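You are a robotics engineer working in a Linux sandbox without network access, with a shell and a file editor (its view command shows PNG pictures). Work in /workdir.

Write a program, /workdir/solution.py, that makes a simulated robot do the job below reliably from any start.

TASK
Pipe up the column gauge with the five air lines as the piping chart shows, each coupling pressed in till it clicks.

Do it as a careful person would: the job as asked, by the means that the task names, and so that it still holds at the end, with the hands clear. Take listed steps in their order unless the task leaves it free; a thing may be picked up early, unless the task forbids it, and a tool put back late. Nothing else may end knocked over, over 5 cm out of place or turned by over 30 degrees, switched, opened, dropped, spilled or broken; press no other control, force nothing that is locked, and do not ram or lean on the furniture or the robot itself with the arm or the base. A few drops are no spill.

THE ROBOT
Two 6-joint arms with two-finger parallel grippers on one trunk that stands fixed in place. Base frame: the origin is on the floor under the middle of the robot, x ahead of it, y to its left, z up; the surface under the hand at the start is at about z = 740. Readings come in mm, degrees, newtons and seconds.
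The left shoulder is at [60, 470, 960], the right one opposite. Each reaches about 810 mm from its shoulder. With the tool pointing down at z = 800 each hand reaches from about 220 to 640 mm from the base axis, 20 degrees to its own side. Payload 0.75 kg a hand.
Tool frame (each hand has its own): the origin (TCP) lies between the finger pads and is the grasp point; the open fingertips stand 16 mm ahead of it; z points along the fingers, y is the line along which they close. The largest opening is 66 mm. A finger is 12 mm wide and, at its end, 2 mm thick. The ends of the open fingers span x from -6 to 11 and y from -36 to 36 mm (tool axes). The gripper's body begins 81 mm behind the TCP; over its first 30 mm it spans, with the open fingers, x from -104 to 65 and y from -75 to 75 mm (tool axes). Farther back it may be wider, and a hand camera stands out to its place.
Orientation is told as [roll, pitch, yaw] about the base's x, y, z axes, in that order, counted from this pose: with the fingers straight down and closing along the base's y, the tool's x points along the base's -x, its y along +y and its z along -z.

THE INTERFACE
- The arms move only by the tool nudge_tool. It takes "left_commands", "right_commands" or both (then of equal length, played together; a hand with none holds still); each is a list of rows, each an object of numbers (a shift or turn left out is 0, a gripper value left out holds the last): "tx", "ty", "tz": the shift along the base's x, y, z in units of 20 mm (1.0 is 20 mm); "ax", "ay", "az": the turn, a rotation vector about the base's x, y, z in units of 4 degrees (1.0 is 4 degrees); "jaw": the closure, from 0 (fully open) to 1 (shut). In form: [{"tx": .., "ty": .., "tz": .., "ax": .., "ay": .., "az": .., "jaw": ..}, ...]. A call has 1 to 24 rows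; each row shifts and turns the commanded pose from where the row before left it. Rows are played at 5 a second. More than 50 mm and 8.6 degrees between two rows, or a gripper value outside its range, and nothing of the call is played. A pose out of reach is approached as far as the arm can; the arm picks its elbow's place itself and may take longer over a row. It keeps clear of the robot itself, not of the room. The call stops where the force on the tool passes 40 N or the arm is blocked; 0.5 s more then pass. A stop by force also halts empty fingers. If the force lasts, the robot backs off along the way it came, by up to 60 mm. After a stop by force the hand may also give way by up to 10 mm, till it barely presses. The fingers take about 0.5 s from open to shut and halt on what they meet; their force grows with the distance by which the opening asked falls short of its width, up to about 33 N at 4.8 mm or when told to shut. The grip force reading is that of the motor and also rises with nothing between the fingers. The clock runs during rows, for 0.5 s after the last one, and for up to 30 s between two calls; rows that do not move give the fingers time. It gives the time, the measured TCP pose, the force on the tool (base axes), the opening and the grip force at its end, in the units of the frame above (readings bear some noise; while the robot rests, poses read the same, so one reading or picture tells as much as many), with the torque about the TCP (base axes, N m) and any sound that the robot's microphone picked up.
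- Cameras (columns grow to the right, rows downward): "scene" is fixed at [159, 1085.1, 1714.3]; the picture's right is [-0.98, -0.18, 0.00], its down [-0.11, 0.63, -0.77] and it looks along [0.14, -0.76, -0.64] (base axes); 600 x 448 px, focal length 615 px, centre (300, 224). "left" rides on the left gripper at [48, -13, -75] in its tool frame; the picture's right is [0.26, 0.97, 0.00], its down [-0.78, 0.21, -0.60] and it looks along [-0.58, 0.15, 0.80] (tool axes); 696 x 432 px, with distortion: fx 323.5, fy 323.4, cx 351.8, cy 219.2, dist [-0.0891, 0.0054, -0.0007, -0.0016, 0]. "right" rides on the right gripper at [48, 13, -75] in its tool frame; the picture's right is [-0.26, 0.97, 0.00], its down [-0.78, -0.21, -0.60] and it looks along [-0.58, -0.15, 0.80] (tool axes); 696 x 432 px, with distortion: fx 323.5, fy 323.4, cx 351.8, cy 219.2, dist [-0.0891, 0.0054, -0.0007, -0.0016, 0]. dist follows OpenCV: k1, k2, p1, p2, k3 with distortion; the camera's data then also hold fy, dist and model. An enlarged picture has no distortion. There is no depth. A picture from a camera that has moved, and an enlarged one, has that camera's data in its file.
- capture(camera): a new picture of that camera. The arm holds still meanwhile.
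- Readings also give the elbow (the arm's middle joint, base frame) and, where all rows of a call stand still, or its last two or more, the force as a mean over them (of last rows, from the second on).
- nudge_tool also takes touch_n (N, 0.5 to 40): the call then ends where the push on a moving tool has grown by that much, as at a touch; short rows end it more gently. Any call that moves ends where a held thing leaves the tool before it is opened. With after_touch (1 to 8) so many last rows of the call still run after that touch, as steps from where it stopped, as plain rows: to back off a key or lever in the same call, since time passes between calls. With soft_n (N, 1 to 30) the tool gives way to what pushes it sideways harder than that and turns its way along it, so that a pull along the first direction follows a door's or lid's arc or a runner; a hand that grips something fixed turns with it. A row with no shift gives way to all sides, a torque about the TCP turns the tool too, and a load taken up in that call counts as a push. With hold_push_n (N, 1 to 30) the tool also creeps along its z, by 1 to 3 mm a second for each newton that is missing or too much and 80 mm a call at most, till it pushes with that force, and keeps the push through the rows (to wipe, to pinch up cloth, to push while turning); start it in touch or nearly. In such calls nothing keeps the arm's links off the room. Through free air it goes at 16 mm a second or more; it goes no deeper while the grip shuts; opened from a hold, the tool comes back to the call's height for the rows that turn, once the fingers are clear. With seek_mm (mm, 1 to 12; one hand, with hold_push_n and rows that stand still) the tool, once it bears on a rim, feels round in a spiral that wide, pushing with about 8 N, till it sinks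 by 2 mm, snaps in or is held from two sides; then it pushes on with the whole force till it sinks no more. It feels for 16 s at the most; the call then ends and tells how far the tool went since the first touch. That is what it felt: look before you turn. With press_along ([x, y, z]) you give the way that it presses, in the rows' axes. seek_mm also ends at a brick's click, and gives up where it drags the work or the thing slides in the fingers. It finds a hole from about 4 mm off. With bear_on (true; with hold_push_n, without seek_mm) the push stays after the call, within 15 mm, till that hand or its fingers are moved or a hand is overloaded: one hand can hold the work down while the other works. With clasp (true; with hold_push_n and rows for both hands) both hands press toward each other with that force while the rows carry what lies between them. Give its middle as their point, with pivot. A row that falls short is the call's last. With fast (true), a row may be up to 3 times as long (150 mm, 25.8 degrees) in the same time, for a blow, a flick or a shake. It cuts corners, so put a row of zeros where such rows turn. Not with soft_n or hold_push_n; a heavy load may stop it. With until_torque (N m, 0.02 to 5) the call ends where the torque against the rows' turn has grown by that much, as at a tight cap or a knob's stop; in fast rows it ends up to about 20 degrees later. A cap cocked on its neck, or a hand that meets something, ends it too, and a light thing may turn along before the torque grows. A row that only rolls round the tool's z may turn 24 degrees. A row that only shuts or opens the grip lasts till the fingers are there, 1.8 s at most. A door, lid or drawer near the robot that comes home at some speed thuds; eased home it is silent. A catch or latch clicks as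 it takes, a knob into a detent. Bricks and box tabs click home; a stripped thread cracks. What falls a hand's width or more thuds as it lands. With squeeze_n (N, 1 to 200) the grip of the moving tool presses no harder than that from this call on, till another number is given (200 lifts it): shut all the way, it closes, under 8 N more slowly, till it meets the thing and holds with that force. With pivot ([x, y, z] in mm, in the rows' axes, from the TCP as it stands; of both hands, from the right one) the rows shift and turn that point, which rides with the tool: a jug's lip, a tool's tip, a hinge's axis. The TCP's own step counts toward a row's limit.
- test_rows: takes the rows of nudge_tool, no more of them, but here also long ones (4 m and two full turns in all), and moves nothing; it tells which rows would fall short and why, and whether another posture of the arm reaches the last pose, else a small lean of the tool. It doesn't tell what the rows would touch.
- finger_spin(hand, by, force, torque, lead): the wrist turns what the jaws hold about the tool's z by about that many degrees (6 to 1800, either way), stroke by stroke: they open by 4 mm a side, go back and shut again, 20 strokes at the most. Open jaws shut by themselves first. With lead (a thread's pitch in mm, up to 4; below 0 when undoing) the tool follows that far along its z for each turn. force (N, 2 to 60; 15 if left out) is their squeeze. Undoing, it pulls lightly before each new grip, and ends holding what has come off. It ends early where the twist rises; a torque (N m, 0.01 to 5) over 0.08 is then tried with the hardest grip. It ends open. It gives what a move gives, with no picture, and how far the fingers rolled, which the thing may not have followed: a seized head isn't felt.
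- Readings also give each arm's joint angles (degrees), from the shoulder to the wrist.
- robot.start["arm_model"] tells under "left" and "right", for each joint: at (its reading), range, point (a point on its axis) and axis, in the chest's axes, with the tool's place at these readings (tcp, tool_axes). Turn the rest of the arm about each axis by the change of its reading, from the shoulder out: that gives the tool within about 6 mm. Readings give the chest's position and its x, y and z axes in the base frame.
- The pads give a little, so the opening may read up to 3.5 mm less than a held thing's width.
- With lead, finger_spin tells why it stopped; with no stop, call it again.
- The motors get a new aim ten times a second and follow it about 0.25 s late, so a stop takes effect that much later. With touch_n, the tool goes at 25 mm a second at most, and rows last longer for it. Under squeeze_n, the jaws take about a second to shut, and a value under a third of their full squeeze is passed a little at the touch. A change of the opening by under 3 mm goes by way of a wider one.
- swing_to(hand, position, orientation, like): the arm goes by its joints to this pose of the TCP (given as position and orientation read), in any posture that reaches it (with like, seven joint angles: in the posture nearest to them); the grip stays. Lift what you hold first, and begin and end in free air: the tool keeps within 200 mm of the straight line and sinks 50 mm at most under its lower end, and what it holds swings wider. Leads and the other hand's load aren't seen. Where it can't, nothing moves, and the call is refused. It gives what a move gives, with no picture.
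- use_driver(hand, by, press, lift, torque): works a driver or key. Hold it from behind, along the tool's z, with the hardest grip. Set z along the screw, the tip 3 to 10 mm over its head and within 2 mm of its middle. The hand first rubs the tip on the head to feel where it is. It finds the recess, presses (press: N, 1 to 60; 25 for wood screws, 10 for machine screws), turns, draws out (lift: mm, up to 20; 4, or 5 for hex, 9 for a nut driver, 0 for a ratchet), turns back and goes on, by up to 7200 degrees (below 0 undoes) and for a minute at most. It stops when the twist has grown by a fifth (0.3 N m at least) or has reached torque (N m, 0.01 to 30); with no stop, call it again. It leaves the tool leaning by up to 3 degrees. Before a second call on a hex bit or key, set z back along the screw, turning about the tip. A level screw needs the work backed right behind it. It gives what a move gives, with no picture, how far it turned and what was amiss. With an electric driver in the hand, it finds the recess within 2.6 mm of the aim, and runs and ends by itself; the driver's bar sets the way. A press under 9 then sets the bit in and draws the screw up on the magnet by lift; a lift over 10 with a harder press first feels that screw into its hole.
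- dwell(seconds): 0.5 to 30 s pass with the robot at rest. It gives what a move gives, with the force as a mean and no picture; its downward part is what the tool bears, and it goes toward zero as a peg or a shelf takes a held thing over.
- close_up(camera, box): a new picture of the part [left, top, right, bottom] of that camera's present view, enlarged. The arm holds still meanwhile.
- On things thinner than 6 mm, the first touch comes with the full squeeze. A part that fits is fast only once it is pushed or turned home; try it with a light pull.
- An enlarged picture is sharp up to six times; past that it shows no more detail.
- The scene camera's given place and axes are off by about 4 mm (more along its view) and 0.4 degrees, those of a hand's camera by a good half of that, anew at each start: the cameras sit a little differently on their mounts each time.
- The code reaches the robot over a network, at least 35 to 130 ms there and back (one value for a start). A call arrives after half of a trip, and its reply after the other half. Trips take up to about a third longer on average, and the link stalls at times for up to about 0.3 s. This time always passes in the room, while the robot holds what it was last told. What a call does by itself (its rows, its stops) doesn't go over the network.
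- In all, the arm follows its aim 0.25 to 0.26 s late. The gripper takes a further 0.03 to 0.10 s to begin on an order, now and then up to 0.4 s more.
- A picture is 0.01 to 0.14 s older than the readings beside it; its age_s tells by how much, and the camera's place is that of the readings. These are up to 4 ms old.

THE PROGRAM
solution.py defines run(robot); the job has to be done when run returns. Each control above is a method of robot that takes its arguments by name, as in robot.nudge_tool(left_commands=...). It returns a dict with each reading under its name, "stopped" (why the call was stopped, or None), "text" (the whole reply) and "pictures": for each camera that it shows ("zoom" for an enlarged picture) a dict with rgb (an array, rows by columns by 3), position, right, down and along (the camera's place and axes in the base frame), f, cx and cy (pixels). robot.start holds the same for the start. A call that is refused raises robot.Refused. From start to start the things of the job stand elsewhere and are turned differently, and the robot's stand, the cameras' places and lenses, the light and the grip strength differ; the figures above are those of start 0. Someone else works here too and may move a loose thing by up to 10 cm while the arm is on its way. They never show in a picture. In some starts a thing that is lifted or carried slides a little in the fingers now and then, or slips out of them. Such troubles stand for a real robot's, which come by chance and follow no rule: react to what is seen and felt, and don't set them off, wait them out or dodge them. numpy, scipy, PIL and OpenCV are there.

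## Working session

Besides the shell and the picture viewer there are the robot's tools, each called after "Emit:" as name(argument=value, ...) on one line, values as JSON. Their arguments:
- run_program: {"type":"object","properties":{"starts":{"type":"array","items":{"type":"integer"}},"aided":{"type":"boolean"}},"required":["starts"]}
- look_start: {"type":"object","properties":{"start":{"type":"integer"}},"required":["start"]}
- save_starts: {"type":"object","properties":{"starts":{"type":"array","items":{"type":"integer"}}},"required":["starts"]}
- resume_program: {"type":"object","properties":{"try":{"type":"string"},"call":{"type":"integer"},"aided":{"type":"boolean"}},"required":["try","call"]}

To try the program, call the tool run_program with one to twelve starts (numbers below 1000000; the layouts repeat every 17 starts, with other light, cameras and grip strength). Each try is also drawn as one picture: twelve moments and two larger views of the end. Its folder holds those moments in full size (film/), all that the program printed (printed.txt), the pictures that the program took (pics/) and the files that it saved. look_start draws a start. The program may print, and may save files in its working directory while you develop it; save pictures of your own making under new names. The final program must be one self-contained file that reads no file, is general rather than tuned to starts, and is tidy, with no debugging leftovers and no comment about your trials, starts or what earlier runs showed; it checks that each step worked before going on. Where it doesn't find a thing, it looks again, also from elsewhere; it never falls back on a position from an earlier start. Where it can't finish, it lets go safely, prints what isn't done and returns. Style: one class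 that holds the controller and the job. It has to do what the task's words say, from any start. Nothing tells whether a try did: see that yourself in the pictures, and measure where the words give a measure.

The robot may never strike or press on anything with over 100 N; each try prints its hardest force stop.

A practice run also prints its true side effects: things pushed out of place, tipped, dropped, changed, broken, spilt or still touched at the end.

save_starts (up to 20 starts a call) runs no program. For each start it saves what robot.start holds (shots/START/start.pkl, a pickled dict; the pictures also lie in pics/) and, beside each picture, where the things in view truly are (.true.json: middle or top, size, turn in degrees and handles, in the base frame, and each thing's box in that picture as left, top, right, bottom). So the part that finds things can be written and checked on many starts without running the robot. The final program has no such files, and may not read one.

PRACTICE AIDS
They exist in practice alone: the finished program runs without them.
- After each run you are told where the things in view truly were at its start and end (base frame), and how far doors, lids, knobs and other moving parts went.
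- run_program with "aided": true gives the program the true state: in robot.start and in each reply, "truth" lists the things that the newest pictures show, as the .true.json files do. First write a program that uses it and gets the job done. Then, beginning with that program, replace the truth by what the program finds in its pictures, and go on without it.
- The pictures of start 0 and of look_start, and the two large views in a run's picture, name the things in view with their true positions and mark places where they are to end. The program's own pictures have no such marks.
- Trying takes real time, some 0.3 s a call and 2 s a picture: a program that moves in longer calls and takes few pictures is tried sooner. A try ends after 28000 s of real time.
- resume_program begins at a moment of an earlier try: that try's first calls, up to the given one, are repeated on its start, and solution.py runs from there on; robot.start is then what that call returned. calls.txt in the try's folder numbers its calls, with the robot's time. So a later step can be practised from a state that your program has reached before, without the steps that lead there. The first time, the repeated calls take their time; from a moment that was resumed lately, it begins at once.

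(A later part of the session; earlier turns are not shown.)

Emit:
run_program(starts=[207,208,210,204,215,205], aided=true)

```text
start 207: the program ran to its end; ended at 214 s after 195 calls; force stops 0; side effects: none; picture: runs/033_start207/film.png
truly, at the start (base frame, mm): black air line middle [414.0, 229.0, 743.0]; black coupling middle [453.0, 395.0, 747.0], turned -15.0 degrees; black coupling middle [375.0, 62.0, 747.0], turned -16.0 degrees; blue air line middle [427.0, -252.0, 743.0]; blue coupling middle [480.0, -79.0, 747.0], turned -19.0 degrees; blue coupling middle [371.0, -425.0, 747.0], turned -26.0 degrees; yellow air line middle [509.0, -159.0, 742.0]; yellow coupling middle [517.0, 122.0, 747.0], turned -4.0 degrees; yellow coupling middle [500.0, -441.0, 747.0], turned -4.0 degrees; red air line middle [419.0, -29.0, 743.0]; red coupling middle [428.0, 182.0, 747.0], turned -2.0 degrees; red coupling middle [391.0, -237.0, 747.0], turned -16.0 degrees; green air line middle [448.0, -51.0, 743.0]; green coupling middle [468.0, 220.0, 747.0], turned -5.0 degrees; green coupling middle [430.0, -321.0, 747.0], turned -8.0 degrees
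truly, at the end (base frame, mm): black air line middle [414.0, 229.0, 743.0]; black coupling middle [453.0, 395.0, 747.0], turned -15.0 degrees; black coupling middle [375.0, 62.0, 747.0], turned -16.0 degrees; blue air line middle [433.0, -251.0, 743.0]; blue coupling middle [484.0, -77.0, 747.0], turned 28.0 degrees; blue coupling middle [373.0, -422.0, 747.0], turned 140.0 degrees; yellow air line middle [383.0, -407.0, 736.0]; yellow coupling middle [240.0, -431.0, 531.0], turned 20.0 degrees; yellow coupling middle [589.0, -385.0, 792.0], turned 166.0 degrees; red air line middle [424.0, -29.0, 743.0]; red coupling middle [428.0, 182.0, 747.0], turned -6.0 degrees; red coupling middle [394.0, -233.0, 747.0], turned -10.0 degrees; green air line middle [448.0, -51.0, 745.0]; green coupling middle [461.0, 220.0, 747.0], turned -14.0 degrees; green coupling middle [425.0, -319.0, 747.0], turned 164.0 degrees
Not done: the black line is not in port BLOW or A.
Not done: the blue line is not in port B or AIR.
Not done: the yellow line is not in port 1.
Not done: the red line is not in port 2 or BORE.
Not done: the green line is not in port 3 or WIDTH.
RESULT 1 misses 0 0

start 208: the program ran to its end; ended at 191 s after 158 calls; force stops 0; side effects: none; picture: runs/033_start208/film.png
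truly, at the start (base frame, mm): black air line middle [385.0, 362.0, 743.0]; black coupling middle [408.0, 532.0, 747.0], turned -10.0 degrees; black coupling middle [363.0, 192.0, 747.0], turned -10.0 degrees; blue air line middle [409.0, -147.0, 743.0]; blue coupling middle [382.0, 33.0, 747.0], turned 2.0 degrees; blue coupling middle [431.0, -327.0, 747.0], turned -1.0 degrees; yellow air line middle [497.0, 90.0, 742.0]; yellow coupling middle [507.0, 372.0, 747.0], turned -5.0 degrees; yellow coupling middle [488.0, -191.0, 747.0], turned -4.0 degrees; red air line middle [414.0, 46.0, 743.0]; red coupling middle [418.0, 256.0, 747.0], turned -8.0 degrees; red coupling middle [382.0, -159.0, 747.0], turned -108.0 degrees; green air line middle [447.0, 51.0, 742.0]; green coupling middle [464.0, 322.0, 747.0], turned -4.0 degrees; green coupling middle [430.0, -220.0, 747.0], turned -3.0 degrees
truly, at the end (base frame, mm): black air line middle [385.0, 362.0, 743.0]; black coupling middle [408.0, 532.0, 747.0], turned -10.0 degrees; black coupling middle [363.0, 192.0, 747.0], turned -10.0 degrees; blue air line middle [409.0, -147.0, 743.0]; blue coupling middle [382.0, 33.0, 747.0], turned 5.0 degrees; blue coupling middle [431.0, -327.0, 747.0], turned 8.0 degrees; yellow air line middle [552.0, -79.0, 778.0]; yellow coupling middle [424.0, 132.0, 747.0], turned 2.0 degrees; yellow coupling middle [590.0, -235.0, 789.0], turned 171.0 degrees; red air line middle [415.0, 46.0, 744.0]; red coupling middle [421.0, 257.0, 747.0], turned 172.0 degrees; red coupling middle [382.0, -161.0, 747.0], turned 164.0 degrees; green air line middle [444.0, 50.0, 742.0]; green coupling middle [465.0, 320.0, 747.0], turned 175.0 degrees; green coupling middle [433.0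, -220.0, 747.0], turned -1.0 degrees
Not done: the black line is not in port BLOW or A.
Not done: the blue line is not in port B or AIR.
Not done: the yellow line is not in port 1.
Not done: the red line is not in port 2 or BORE.
Not done: the green line is not in port 3 or WIDTH.
RESULT 1 misses 0 0

start 210: the program ran to its end; ended at 180 s after 162 calls; force stops 1, the hardest at 40 N; side effects: ag green line is still touched; picture: runs/033_start210/film.png
truly, at the start (base frame, mm): black air line middle [354.0, 314.0, 743.0]; black coupling middle [342.0, 485.0, 747.0], turned 2.0 degrees; black coupling middle [367.0, 142.0, 747.0], turned 2.0 degrees; blue air line middle [433.0, -286.0, 745.0]; blue coupling middle [538.0, -141.0, 747.0], turned -51.0 degrees; blue coupling middle [357.0, -450.0, 747.0], turned -20.0 degrees; yellow air line middle [466.0, 0.0, 742.0]; yellow coupling middle [495.0, 280.0, 747.0], turned -4.0 degrees; yellow coupling middle [447.0, -281.0, 747.0], turned 7.0 degrees; red air line middle [410.0, 41.0, 743.0]; red coupling middle [421.0, 253.0, 747.0], turned -4.0 degrees; red coupling middle [398.0, -170.0, 747.0], turned -4.0 degrees; green air line middle [437.0, 118.0, 742.0]; green coupling middle [436.0, 389.0, 747.0], turned -3.0 degrees; green coupling middle [437.0, -154.0, 747.0], turned -3.0 degrees
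truly, at the end (base frame, mm): black air line middle [354.0, 314.0, 743.0]; black coupling middle [342.0, 485.0, 747.0], turned 2.0 degrees; black coupling middle [367.0, 142.0, 747.0], turned 2.0 degrees; blue air line middle [412.0, -295.0, 744.0]; blue coupling middle [522.0, -153.0, 747.0], turned 137.0 degrees; blue coupling middle [328.0, -455.0, 747.0], turned -26.0 degrees; yellow air line middle [469.0, -1.0, 742.0]; yellow coupling middle [495.0, 280.0, 747.0], turned -3.0 degrees; yellow coupling middle [446.0, -281.0, 747.0], turned -1.0 degrees; red air line middle [406.0, 26.0, 743.0]; red coupling middle [409.0, 237.0, 747.0], turned 177.0 degrees; red coupling middle [391.0, -183.0, 747.0], turned -15.0 degrees; green air line middle [282.0, -213.0, 963.0]; green coupling middle [257.0, -200.0, 896.0], turned -157.0 degrees; green coupling middle [310.0, -217.0, 761.0], turned 167.0 degrees
Not done: the black line is not in port BLOW or A.
Not done: the blue line is not in port B or AIR.
Not done: the yellow line is not in port 1 or RING.
Not done: the red line is not in port 2 or BORE.
Not done: the green line is not in port 3.
RESULT 1 misses 0 0

start 204: the program ran to its end; ended at 196 s after 179 calls; force stops 0; side effects: none; picture: runs/033_start204/film.png
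truly, at the start (base frame, mm): black air line middle [349.0, 240.0, 743.0]; black coupling middle [378.0, 409.0, 747.0], turned -12.0 degrees; black coupling middle [321.0, 71.0, 747.0], turned -12.0 degrees; blue air line middle [350.0, -181.0, 743.0]; blue coupling middle [328.0, -2.0, 747.0], turned 10.0 degrees; blue coupling middle [378.0, -359.0, 747.0], turned 2.0 degrees; yellow air line middle [421.0, -67.0, 742.0]; yellow coupling middle [441.0, 213.0, 747.0], turned -6.0 degrees; yellow coupling middle [411.0, -346.0, 747.0], turned -10.0 degrees; red air line middle [349.0, 23.0, 743.0]; red coupling middle [362.0, 234.0, 747.0], turned -7.0 degrees; red coupling middle [320.0, -185.0, 747.0], turned -99.0 degrees; green air line middle [439.0, 55.0, 744.0]; green coupling middle [482.0, 293.0, 747.0], turned -9.0 degrees; green coupling middle [280.0, -1.0, 747.0], turned 141.0 degrees
truly, at the end (base frame, mm): black air line middle [349.0, 240.0, 743.0]; black coupling middle [378.0, 409.0, 747.0], turned -12.0 degrees; black coupling middle [321.0, 71.0, 747.0], turned -12.0 degrees; blue air line middle [345.0, -180.0, 743.0]; blue coupling middle [328.0, 1.0, 747.0], turned 19.0 degrees; blue coupling middle [379.0, -358.0, 747.0], turned 175.0 degrees; yellow air line middle [421.0, -67.0, 742.0]; yellow coupling middle [441.0, 213.0, 747.0], turned -5.0 degrees; yellow coupling middle [411.0, -346.0, 747.0], turned -9.0 degrees; red air line middle [349.0, 21.0, 744.0]; red coupling middle [373.0, 231.0, 747.0], turned 178.0 degrees; red coupling middle [329.0, -190.0, 747.0], turned -1.0 degrees; green air line middle [443.0, -214.0, 784.0]; green coupling middle [281.0, -212.0, 747.0], turned 134.0 degrees; green coupling middle [540.0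, -375.0, 790.0], turned 165.0 degrees
Not done: the black line is not in port BLOW or A.
Not done: the blue line is not in port B or AIR.
Not done: the yellow line is not in port 1 or RING.
Not done: the red line is not in port 2 or BORE.
Not done: the green line is not in port 3.
RESULT 1 misses 0 0

start 215: the program ran to its end; ended at 246 s after 219 calls; force stops 0; side effects: none; picture: runs/033_start215/film.png
truly, at the start (base frame, mm): black air line middle [432.0, 253.0, 743.0]; black coupling middle [443.0, 425.0, 747.0], turned -6.0 degrees; black coupling middle [421.0, 82.0, 747.0], turned -6.0 degrees; blue air line middle [383.0, -253.0, 744.0]; blue coupling middle [320.0, -83.0, 747.0], turned -77.0 degrees; blue coupling middle [447.0, -422.0, 747.0], turned 17.0 degrees; yellow air line middle [450.0, -11.0, 742.0]; yellow coupling middle [448.0, 270.0, 747.0], turned -2.0 degrees; yellow coupling middle [452.0, -293.0, 747.0], turned -2.0 degrees; red air line middle [347.0, -43.0, 743.0]; red coupling middle [351.0, 169.0, 747.0], turned -5.0 degrees; red coupling middle [327.0, -252.0, 747.0], turned -6.0 degrees; green air line middle [377.0, 14.0, 743.0]; green coupling middle [385.0, 286.0, 747.0], turned -4.0 degrees; green coupling middle [366.0, -257.0, 747.0], turned -155.0 degrees
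truly, at the end (base frame, mm): black air line middle [432.0, 253.0, 743.0]; black coupling middle [443.0, 425.0, 747.0], turned -6.0 degrees; black coupling middle [421.0, 82.0, 747.0], turned -6.0 degrees; blue air line middle [381.0, -253.0, 744.0]; blue coupling middle [320.0, -83.0, 747.0], turned -163.0 degrees; blue coupling middle [449.0, -422.0, 747.0], turned 20.0 degrees; yellow air line middle [430.0, -203.0, 775.0]; yellow coupling middle [257.0, -245.0, 747.0], turned -41.0 degrees; yellow coupling middle [540.0, -335.0, 789.0], turned 166.0 degrees; red air line middle [346.0, -42.0, 743.0]; red coupling middle [352.0, 169.0, 747.0], turned -2.0 degrees; red coupling middle [327.0, -253.0, 747.0], turned -5.0 degrees; green air line middle [376.0, 15.0, 743.0]; green coupling middle [385.0, 286.0, 747.0], turned -7.0 degrees; green coupling middle [362.0, -256.0, 747.0], turned -169.0 degrees
Not done: the black line is not in port BLOW or A.
Not done: the blue line is not in port B or AIR.
Not done: the yellow line is not in port 1.
Not done: the red line is not in port 2 or BORE.
Not done: the green line is not in port 3 or WIDTH.
RESULT 1 misses 0 0

start 205: the program ran to its end; ended at 242 s after 218 calls; force stops 2, the hardest at 40 N; side effects: none; picture: runs/033_start205/film.png
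truly, at the start (base frame, mm): black air line middle [364.0, 326.0, 744.0]; black coupling middle [377.0, 497.0, 747.0], turned -5.0 degrees; black coupling middle [335.0, 158.0, 747.0], turned -27.0 degrees; blue air line middle [323.0, 1.0, 743.0]; blue coupling middle [289.0, 179.0, 747.0], turned 9.0 degrees; blue coupling middle [357.0, -177.0, 747.0], turned 9.0 degrees; yellow air line middle [432.0, 27.0, 742.0]; yellow coupling middle [468.0, 306.0, 747.0], turned -12.0 degrees; yellow coupling middle [397.0, -252.0, 747.0], turned -12.0 degrees; red air line middle [416.0, 214.0, 744.0]; red coupling middle [452.0, 422.0, 747.0], turned -14.0 degrees; red coupling middle [358.0, 12.0, 747.0], turned -61.0 degrees; green air line middle [380.0, 174.0, 742.0]; green coupling middle [331.0, 439.0, 747.0], turned 3.0 degrees; green coupling middle [405.0, -95.0, 747.0], turned 0.0 degrees
truly, at the end (base frame, mm): black air line middle [364.0, 326.0, 744.0]; black coupling middle [377.0, 497.0, 747.0], turned 64.0 degrees; black coupling middle [334.0, 158.0, 747.0], turned 167.0 degrees; blue air line middle [326.0, -8.0, 743.0]; blue coupling middle [292.0, 170.0, 747.0], turned 45.0 degrees; blue coupling middle [357.0, -186.0, 747.0], turned 70.0 degrees; yellow air line middle [243.0, 138.0, 573.0]; yellow coupling middle [353.0, 150.0, 747.0], turned -49.0 degrees; yellow coupling middle [239.0, 153.0, 302.0], turned 97.0 degrees; red air line middle [393.0, 214.0, 744.0]; red coupling middle [450.0, 417.0, 747.0], turned 167.0 degrees; red coupling middle [332.0, 11.0, 747.0], turned -19.0 degrees; green air line middle [379.0, 174.0, 742.0]; green coupling middle [331.0, 440.0, 747.0], turned 9.0 degrees; green coupling middle [401.0, -95.0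, 747.0], turned -178.0 degrees
Not done: the black line is not in port BLOW or A.
Not done: the blue line is not in port B or AIR.
Not done: the yellow line is not in port RING.
Not done: the red line is not in port 2 or BORE.
Not done: the green line is not in port 3 or WIDTH.
RESULT 1 misses 1 0
```

```bash
cd /workdir; for s in 207 210 205 215; do echo == $s; sed -E 's/^(SURVEY call [0-9]+).*/\1/; s/ +/ /g' runs/033_start$s/log.txt | grep -vE "^ (in|pr|down) " | cut -c1-130 | paste -sd'|' ; done
```

```text
== 207
EYE left 0.98 [-0.4 -2.7 -0.5]|EYE right 0.92 [ 0. -0.6 -0.7]|ROW [ 588.8 -119.3 -0.4 -0.5 -1.8 4.1 1.6 -0.4 -1.1 -0.3 1.6 4.3 -1.6 0.4 1.4] [7, 8] 0.1 1.2|SURVEY call 19|STEP right yellow [ 495.6 -432.2] -> RING cost 16.3 rank 17.9 lean 33 skew 0 tilt 0 tail 0 az -20.4 ahead 130 drag [ 340.6 -567.5]| ALIGN right BORE| nut 0.88 [-1. 11. -0.6] [ 3.7 -2.4 -2.2]| port off [-2.5 10.9 -3.7] [-2.5 10.9 -3.7]| nut 0.79 [2.1 0.1 2.4] [ 3.9 -1.4 0.5]| port off [-0.9 8.7 -2.6] [ 1.6 -2.2 1.1]| lying 0.97 [ 9.9 -7.1 0. ]| fit 0.95 [ 0.4 -0.3 2.1] 2.6| fit 0.86 [-4.7 1.4 -3.6] -0.2| touch [-0.4 0.7 2.1] True [-1.0, 0.9, 6.4]| width 12.7| held 0.72 [ 7. 0.3 14.6] [ 0.5 61.3 -0.3]| nut 0.46 [ 9.9 0.1 -0.5] [ 9.6 5.1 -7.1]| nut 0.76 [ 2.5 2. -1.3] [ 3.3 -1.8 -1. ]| port off [ 1. 9.4 -3.4] [ 1.9 0.7 -0.8]| drift 0.76 [ 0.1 -0. -0.1] [-0.5 1.5 0. ]| nut 0.76 [-0.5 0.7 -0.1] [ 3.5 -1.1 1.9]| press False 4 [ 0.2 -0.3 -3.2] [ 1.2 0.6 13.3]| held 0.65 [ 7.4 0.4 13.6] [-0.3 62. 0.2]| socket [-2.1 1.3 -9.8] 1.0| collar 0.71 [-2. 0.8 1.3] [-0.2 1.9 0. ]| top [ 2.6 1. -1.5] [-1.9 -0.7 6.8]| press True 3 [-0.4 -0.9 -4.3] [ 1.2 0.1 12.9]|SURVEY call 115| lying 1.00 [ 2.5 -3.2 0. ]| fit 0.87 [ 0.5 -1.1 -0.1] 0.8| fit 0.84 [-2.7 1.3 -0.7] 0.0| touch [0.4 0.1 2.2] True [-0.6, -0.2, 3.1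]| width 12.7|SURVEY call 148|STEP right yellow [ 337.8 -306.3] -> (array([484.5, -8.5]), 75) cost 79.1 rank 0.0 lean 0 skew 0 tilt 0 tail 190| hose [ -0.1 -10.6 0. ]| hose [ -0. -10. 0.]| touch [-0.6 0.1 -0.8] True [-0.8, -0.5, 4.1]| touch [-0.3 0.3 -0.9] True [-0.7, 0.3, 7.5]| width 0.1| then 0.1| STOP call 179 stopped in row 3 (right hand): the arm was blocked; the commanded pose is now the measured one|SURVEY call 183|FOUND| STOP call 185 stopped in row 7 (right hand): the held thing left the tool; the commanded pose is now the measured one| HEARD call 185 thud| travel False [4.7 7.8 3.7] [ 0. -0.6 1.2] [11.1, -21.0, 0.0, 106.8, -0.1, 93.7, 9.8]|SURVEY call 195|RESULT 1 misses 0 0
== 210
EYE left 0.99 [-2.4 1. -1.1]|EYE right 0.98 [ 1.9 0.1 -2.3]|ROW [592.8 31.8 0.4 -2.7 0.8 0.1 0.1 1. -0.8 1.6 0.4 -1.1 -0.1 -1. -0.3] [9, 6] 0.1 0.8|SURVEY call 19|STEP right green [ 438.9 -150.9] -> WIDTH cost 50.5 rank 20.6 lean 33 skew 12 tilt 0 tail 0 az -19.6 ahead 130 drag [ 350.9 -459.8| ALIGN right BORE| nut 0.79 [-4.5 10.1 -1.4] [-0.8 -4.3 3.9]| port off [-5.2 7.4 -4.8] [-5.2 7.4 -4.8]| nut 0.70 [0.2 1.7 3.8] [-1.3 -4.4 3.8]| port off [-5.8 7.7 -3.1] [-0.7 0.3 1.7]| lying 0.91 [ 2. -5.1 0. ]| fit 0.95 [0.1 1.1 2.5] 2.8| fit 0.95 [-0.9 2.5 -0.4] 0.0| touch [-1.3 0.8 -1. ] False [-4.1, -3.8, 4.5]| width 12.5| held 0.67 [ 5.9 0.1 13.9] [-0.6 60. 0.3]| nut 0.86 [2.1 2.7 1.9] [-1.8 -0. 3.5]| port off [-3.4 9. -1. ] [2.4 1.3 2.1]| drift 0.81 [ 0. -0. -0.] [-0.1 0.3 0. ]| nut 0.91 [-0.2 -0.8 0.7] [-2.4 -0.1 3.5]| press True 4 [ 0.3 -0.4 -6.4] [ 5.1 1.1 11.3]|SURVEY call 86| lying 1.00 [ 1.5 -4.3 0. ]| fit 0.91 [-0.3 0.2 -3.6] 0.0| fit 0.82 [-4.4 1.3 -1.6] -0.1| touch [-1.7 -0. 1.4] True [-1.3, -0.7, 4.5]| width 12.6|SURVEY call 116|STEP right green [ 341.8 -239.2] -> (array([453.1,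 -19.1]), 85) cost 84.6 rank 0.0 lean 0 skew 0 tilt 0 tail 189| hose [-3.1 -3.2 0. ]| hose [-3.4 -3.6 0. ]| touch [-0.7 -0.5 -1.3] True [1.4, -0.7, 6.0]| touch [-0.7 -0.4 -1.3] True [-0.2, -0.5, 7.0]| width 0.1| then 0.1| STOP call 146 stopped in row 3 (right hand): the force on the tool passed its limit at 40 N (the readings are from after the|SURVEY call 150|FOUND| HEARD call 152 pop|SURVEY call 162|RESULT 1 misses 0 0
== 205
EYE left 0.99 [ 0.5 0.7 -1.8]|EYE right 0.91 [-0.3 1.2 2.3]|ROW [543.2 80.1 0.2 -3.1 2.8 -2.6 -0.8 2.4 -0.8 -3. -0.7 -0.8 0.8 -2.4 -1. ] [10, 7] 0.1 0.9|SURVEY call 19|STEP left yellow [465. 315.4] -> 1 cost 0.4 rank 14.1 lean 33 skew 0 tilt 0 tail 0 az 0.2 ahead 130 drag None| ALIGN left BLOW| nut 0.51 [-18.5 -18.1 -13.3] [ 1.6 2.4 -3.1]| nut 0.99 [-19. -16.8 -13.7] [ 0.2 3.5 -4.1]| port off [-12.3 -15.5 -12.4] [-12.3 -15.5 -12.4]| nut 0.95 [-4.6 -3. 0.7] [ 1. 4.7 -2.7]| port off [-15.1 -17.2 -8.9] [-2.7 -1.6 3.5]| lying 0.83 [15.6 -8.8 0. ]| fit 0.85 [-1. -1.8 6.6] -3.6| fit 0.81 [-5.4 -4.7 -2.5] 0.2| touch [-1.6 -0.2 -0.1] True [-0.1, 0.0, -0.2]| width 12.7| held 0.80 [ 6. -0.2 13. ] [-0.3 59.7 0.1]| nut 0.47 [ 13.6 -10.5 10.8] [0.6 2.8 3.7]| nut 1.00 [ 2.3 -12.5 12.8] [-1.5 -1.8 -3.3]| port off [-11.1 -27.3 2. ] [ 4. -10.2 11. ]| drift 0.77 [-0.8 0.3 1.3] [ 0.4 -0.1 -0. ]| nut 0.87 [ 0.2 -0. 0.9] [-1.5 -2.3 -4.3]| press True 3 [ 0.2 0. -5.4] [ 3.4 -1.5 11.2]|SURVEY call 85| lying 0.93 [-4.4 8. 0. ]| fit 0.93 [ 0.3 -0.2 -1.3] 3.3| fit 0.84 [-0.2 -3.6 -2.4] -0.6| touch [-0.9 -1.1 -1.2] True [-2.7, -0.6, 2.4]| width 12.8| route cost 210.0 10| REACH call 105 right hand out of reach, approached as far as the arm can: row 1 (row 1: joint 2 at its end (1 is at the shoulder)|SURVEY call 115|STEP left yellow [291.2 79.1] -> (array([ 404.4, -250.4]), -80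) cost 137.0 rank 40.0 lean 0 skew 0 tilt 0 tail 242| hose [ 6.5 -26.5 0. ]| hose [ 5.9 -21.9 0. ]| touch [-0.1 0.5 1.1] True [-1.6, 2.5, 5.2]| touch [ 0.9 -1.1 0.7] True [-0.4, -0.2, 6.2]| width 0.3| then 0.3| STOP call 144 stopped in row 11 (left hand): the force on the tool passed its limit at 40 N (the readings are from after the| STOP call 149 stopped in row 3 (left hand): the force on the tool passed its limit at 40 N (the readings are from after the |SURVEY call 153|STEP left yellow [314.2 271.1] -> (array([ 369.3, -210.5]), -86) cost 84.3 rank 55.0 lean 0 skew 0 tilt 0 tail 217| hose [-16. -45.1 0. ]| PICK FAILED|SURVEY call 169|STEP left yellow [292.2 227.1] -> (array([ 369.3, -210.5]), -86) cost 84.7 rank 15.0 lean 0 skew 0 tilt 0 tail 235| hose [-0.6 1. 0. ]| hose [-0.4 -2.6 0. ]| touch [-1. 0.8 -1.5] True [1.2, -0.4, 0.9]| touch [-0.9 0.8 -1.5] True [-0.3, 0.4, 2.5]| width 0.1| then 0.1| HEARD call 190 pop|SURVEY call 206|FOUND|SURVEY call 218|RESULT 1 misses 1 0
== 215
EYE left 0.97 [-0.3 -3.8 -2.9]|EYE right 0.95 [ 3.5 2.7 -4.8]|ROW [539.9 -67.2 0.9 2.3 -2.1 -0.4 1.2 -0.6 -0.3 1.7 1. 1.1 -1.2 0.6 1.6] [8, 9] 0.1 0.7|SURVEY call 19|STEP right yellow [ 453. -283.8] -> RING cost 19.1 rank 17.9 lean 33 skew 0 tilt 0 tail 0 az -9.1 ahead 130 drag [ 371.6 -519.8]| ALIGN right BORE| nut 0.86 [-4.1 7.6 -1.1] [ 0.6 -3.5 3.9]| port off [-4.9 4.6 -4.4] [-4.9 4.6 -4.4]| nut 0.66 [0.1 2.6 3.5] [ 0.4 -1.7 3.6]| port off [-4.6 5.5 -2.1] [0.2 0.9 2.3]| lying 0.89 [ 4.7 -9.2 0. ]| fit 0.94 [ 0.3 -0.9 4.2] 4.2| fit 0.86 [-2.1 2. -2.1] -0.2| touch [-1.2 -0.4 0. ] True [-1.7, 0.7, 3.0]| width 12.4| held 0.68 [ 6.8 -0.1 15.3] [-0.2 63.1 0.2]| nut 0.78 [-1.7 3.3 1. ] [-0.3 -2.1 2.4]| port off [-6.8 7.9 -2.3] [-2.2 2.5 -0.2]| drift 0.81 [-0.1 -0. -0.1] [-0.3 2.3 0. ]| nut 0.87 [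 1.1 -0.3 1.3] [-0.9 -1.6 2.4]| seek False [ 1. 0.1 -8.5] [0.3 0.3 0.4]| press False 5 [ 0. -0.4 -0.7] [ 6.6 1.1 13.1]| held 0.60 [ 6.2 -0.2 15.5] [-0.5 62.2 0.2]| socket [ 2.4 -0.3 -9. ] 2.8| collar 0.70 [-2.2 1.4 1.7] [-0.4 0.8 -0. ]| top [ 0. 0.7 -0.5] [-1.4 -0.5 6.3]| press True 2 [-0.9 -0.6 -5.4] [-0. -0.2 11.5]|SURVEY call 108| lying 1.00 [ 0.1 -8.2 0. ]| fit 0.89 [ 0.2 -0.1 -4.5] 1.7| fit 0.89 [-2.7 1.9 -0.4] 0.5| touch [-0.3 -0.2 -0.2] True [-2.6, -3.6, 5.8]| width 12.8|SURVEY call 138|STEP right yellow [ 288.9 -267.2] -> (array([398.2, 40.7]), 81) cost 79.2 rank 0.0 lean 0 skew 0 tilt 0 tail 195| hose [-0.1 -5.3 0. ]| hose [-0.2 -3.8 0. ]| touch [-0.5 0.1 -0.7] True [0.4, -0.4, 4.2]| touch [-0.5 0.1 -0.7] True [-0.1, 0.8, 3.4]| width 0.0| then 0.0|SURVEY call 173|STEP right yellow [ 288.9 -194.2] -> (array([433.8, 1.2]), 78) cost 79.9 rank 15.0 lean 0 skew 0 tilt 0 tail 186| hose [-1.4 -6.1 0. ]| hose [-2.1 -5.8 0. ]| touch [-1.1 -0.3 -1.2] True [0.2, -0.4, 2.6]| touch [-1.1 -0.3 -1.2] True [-1.1, -1.1, 0.7]| width 0.0| then 0.0|SURVEY call 207|FOUND|SURVEY call 219|RESULT 1 misses 0 0
```

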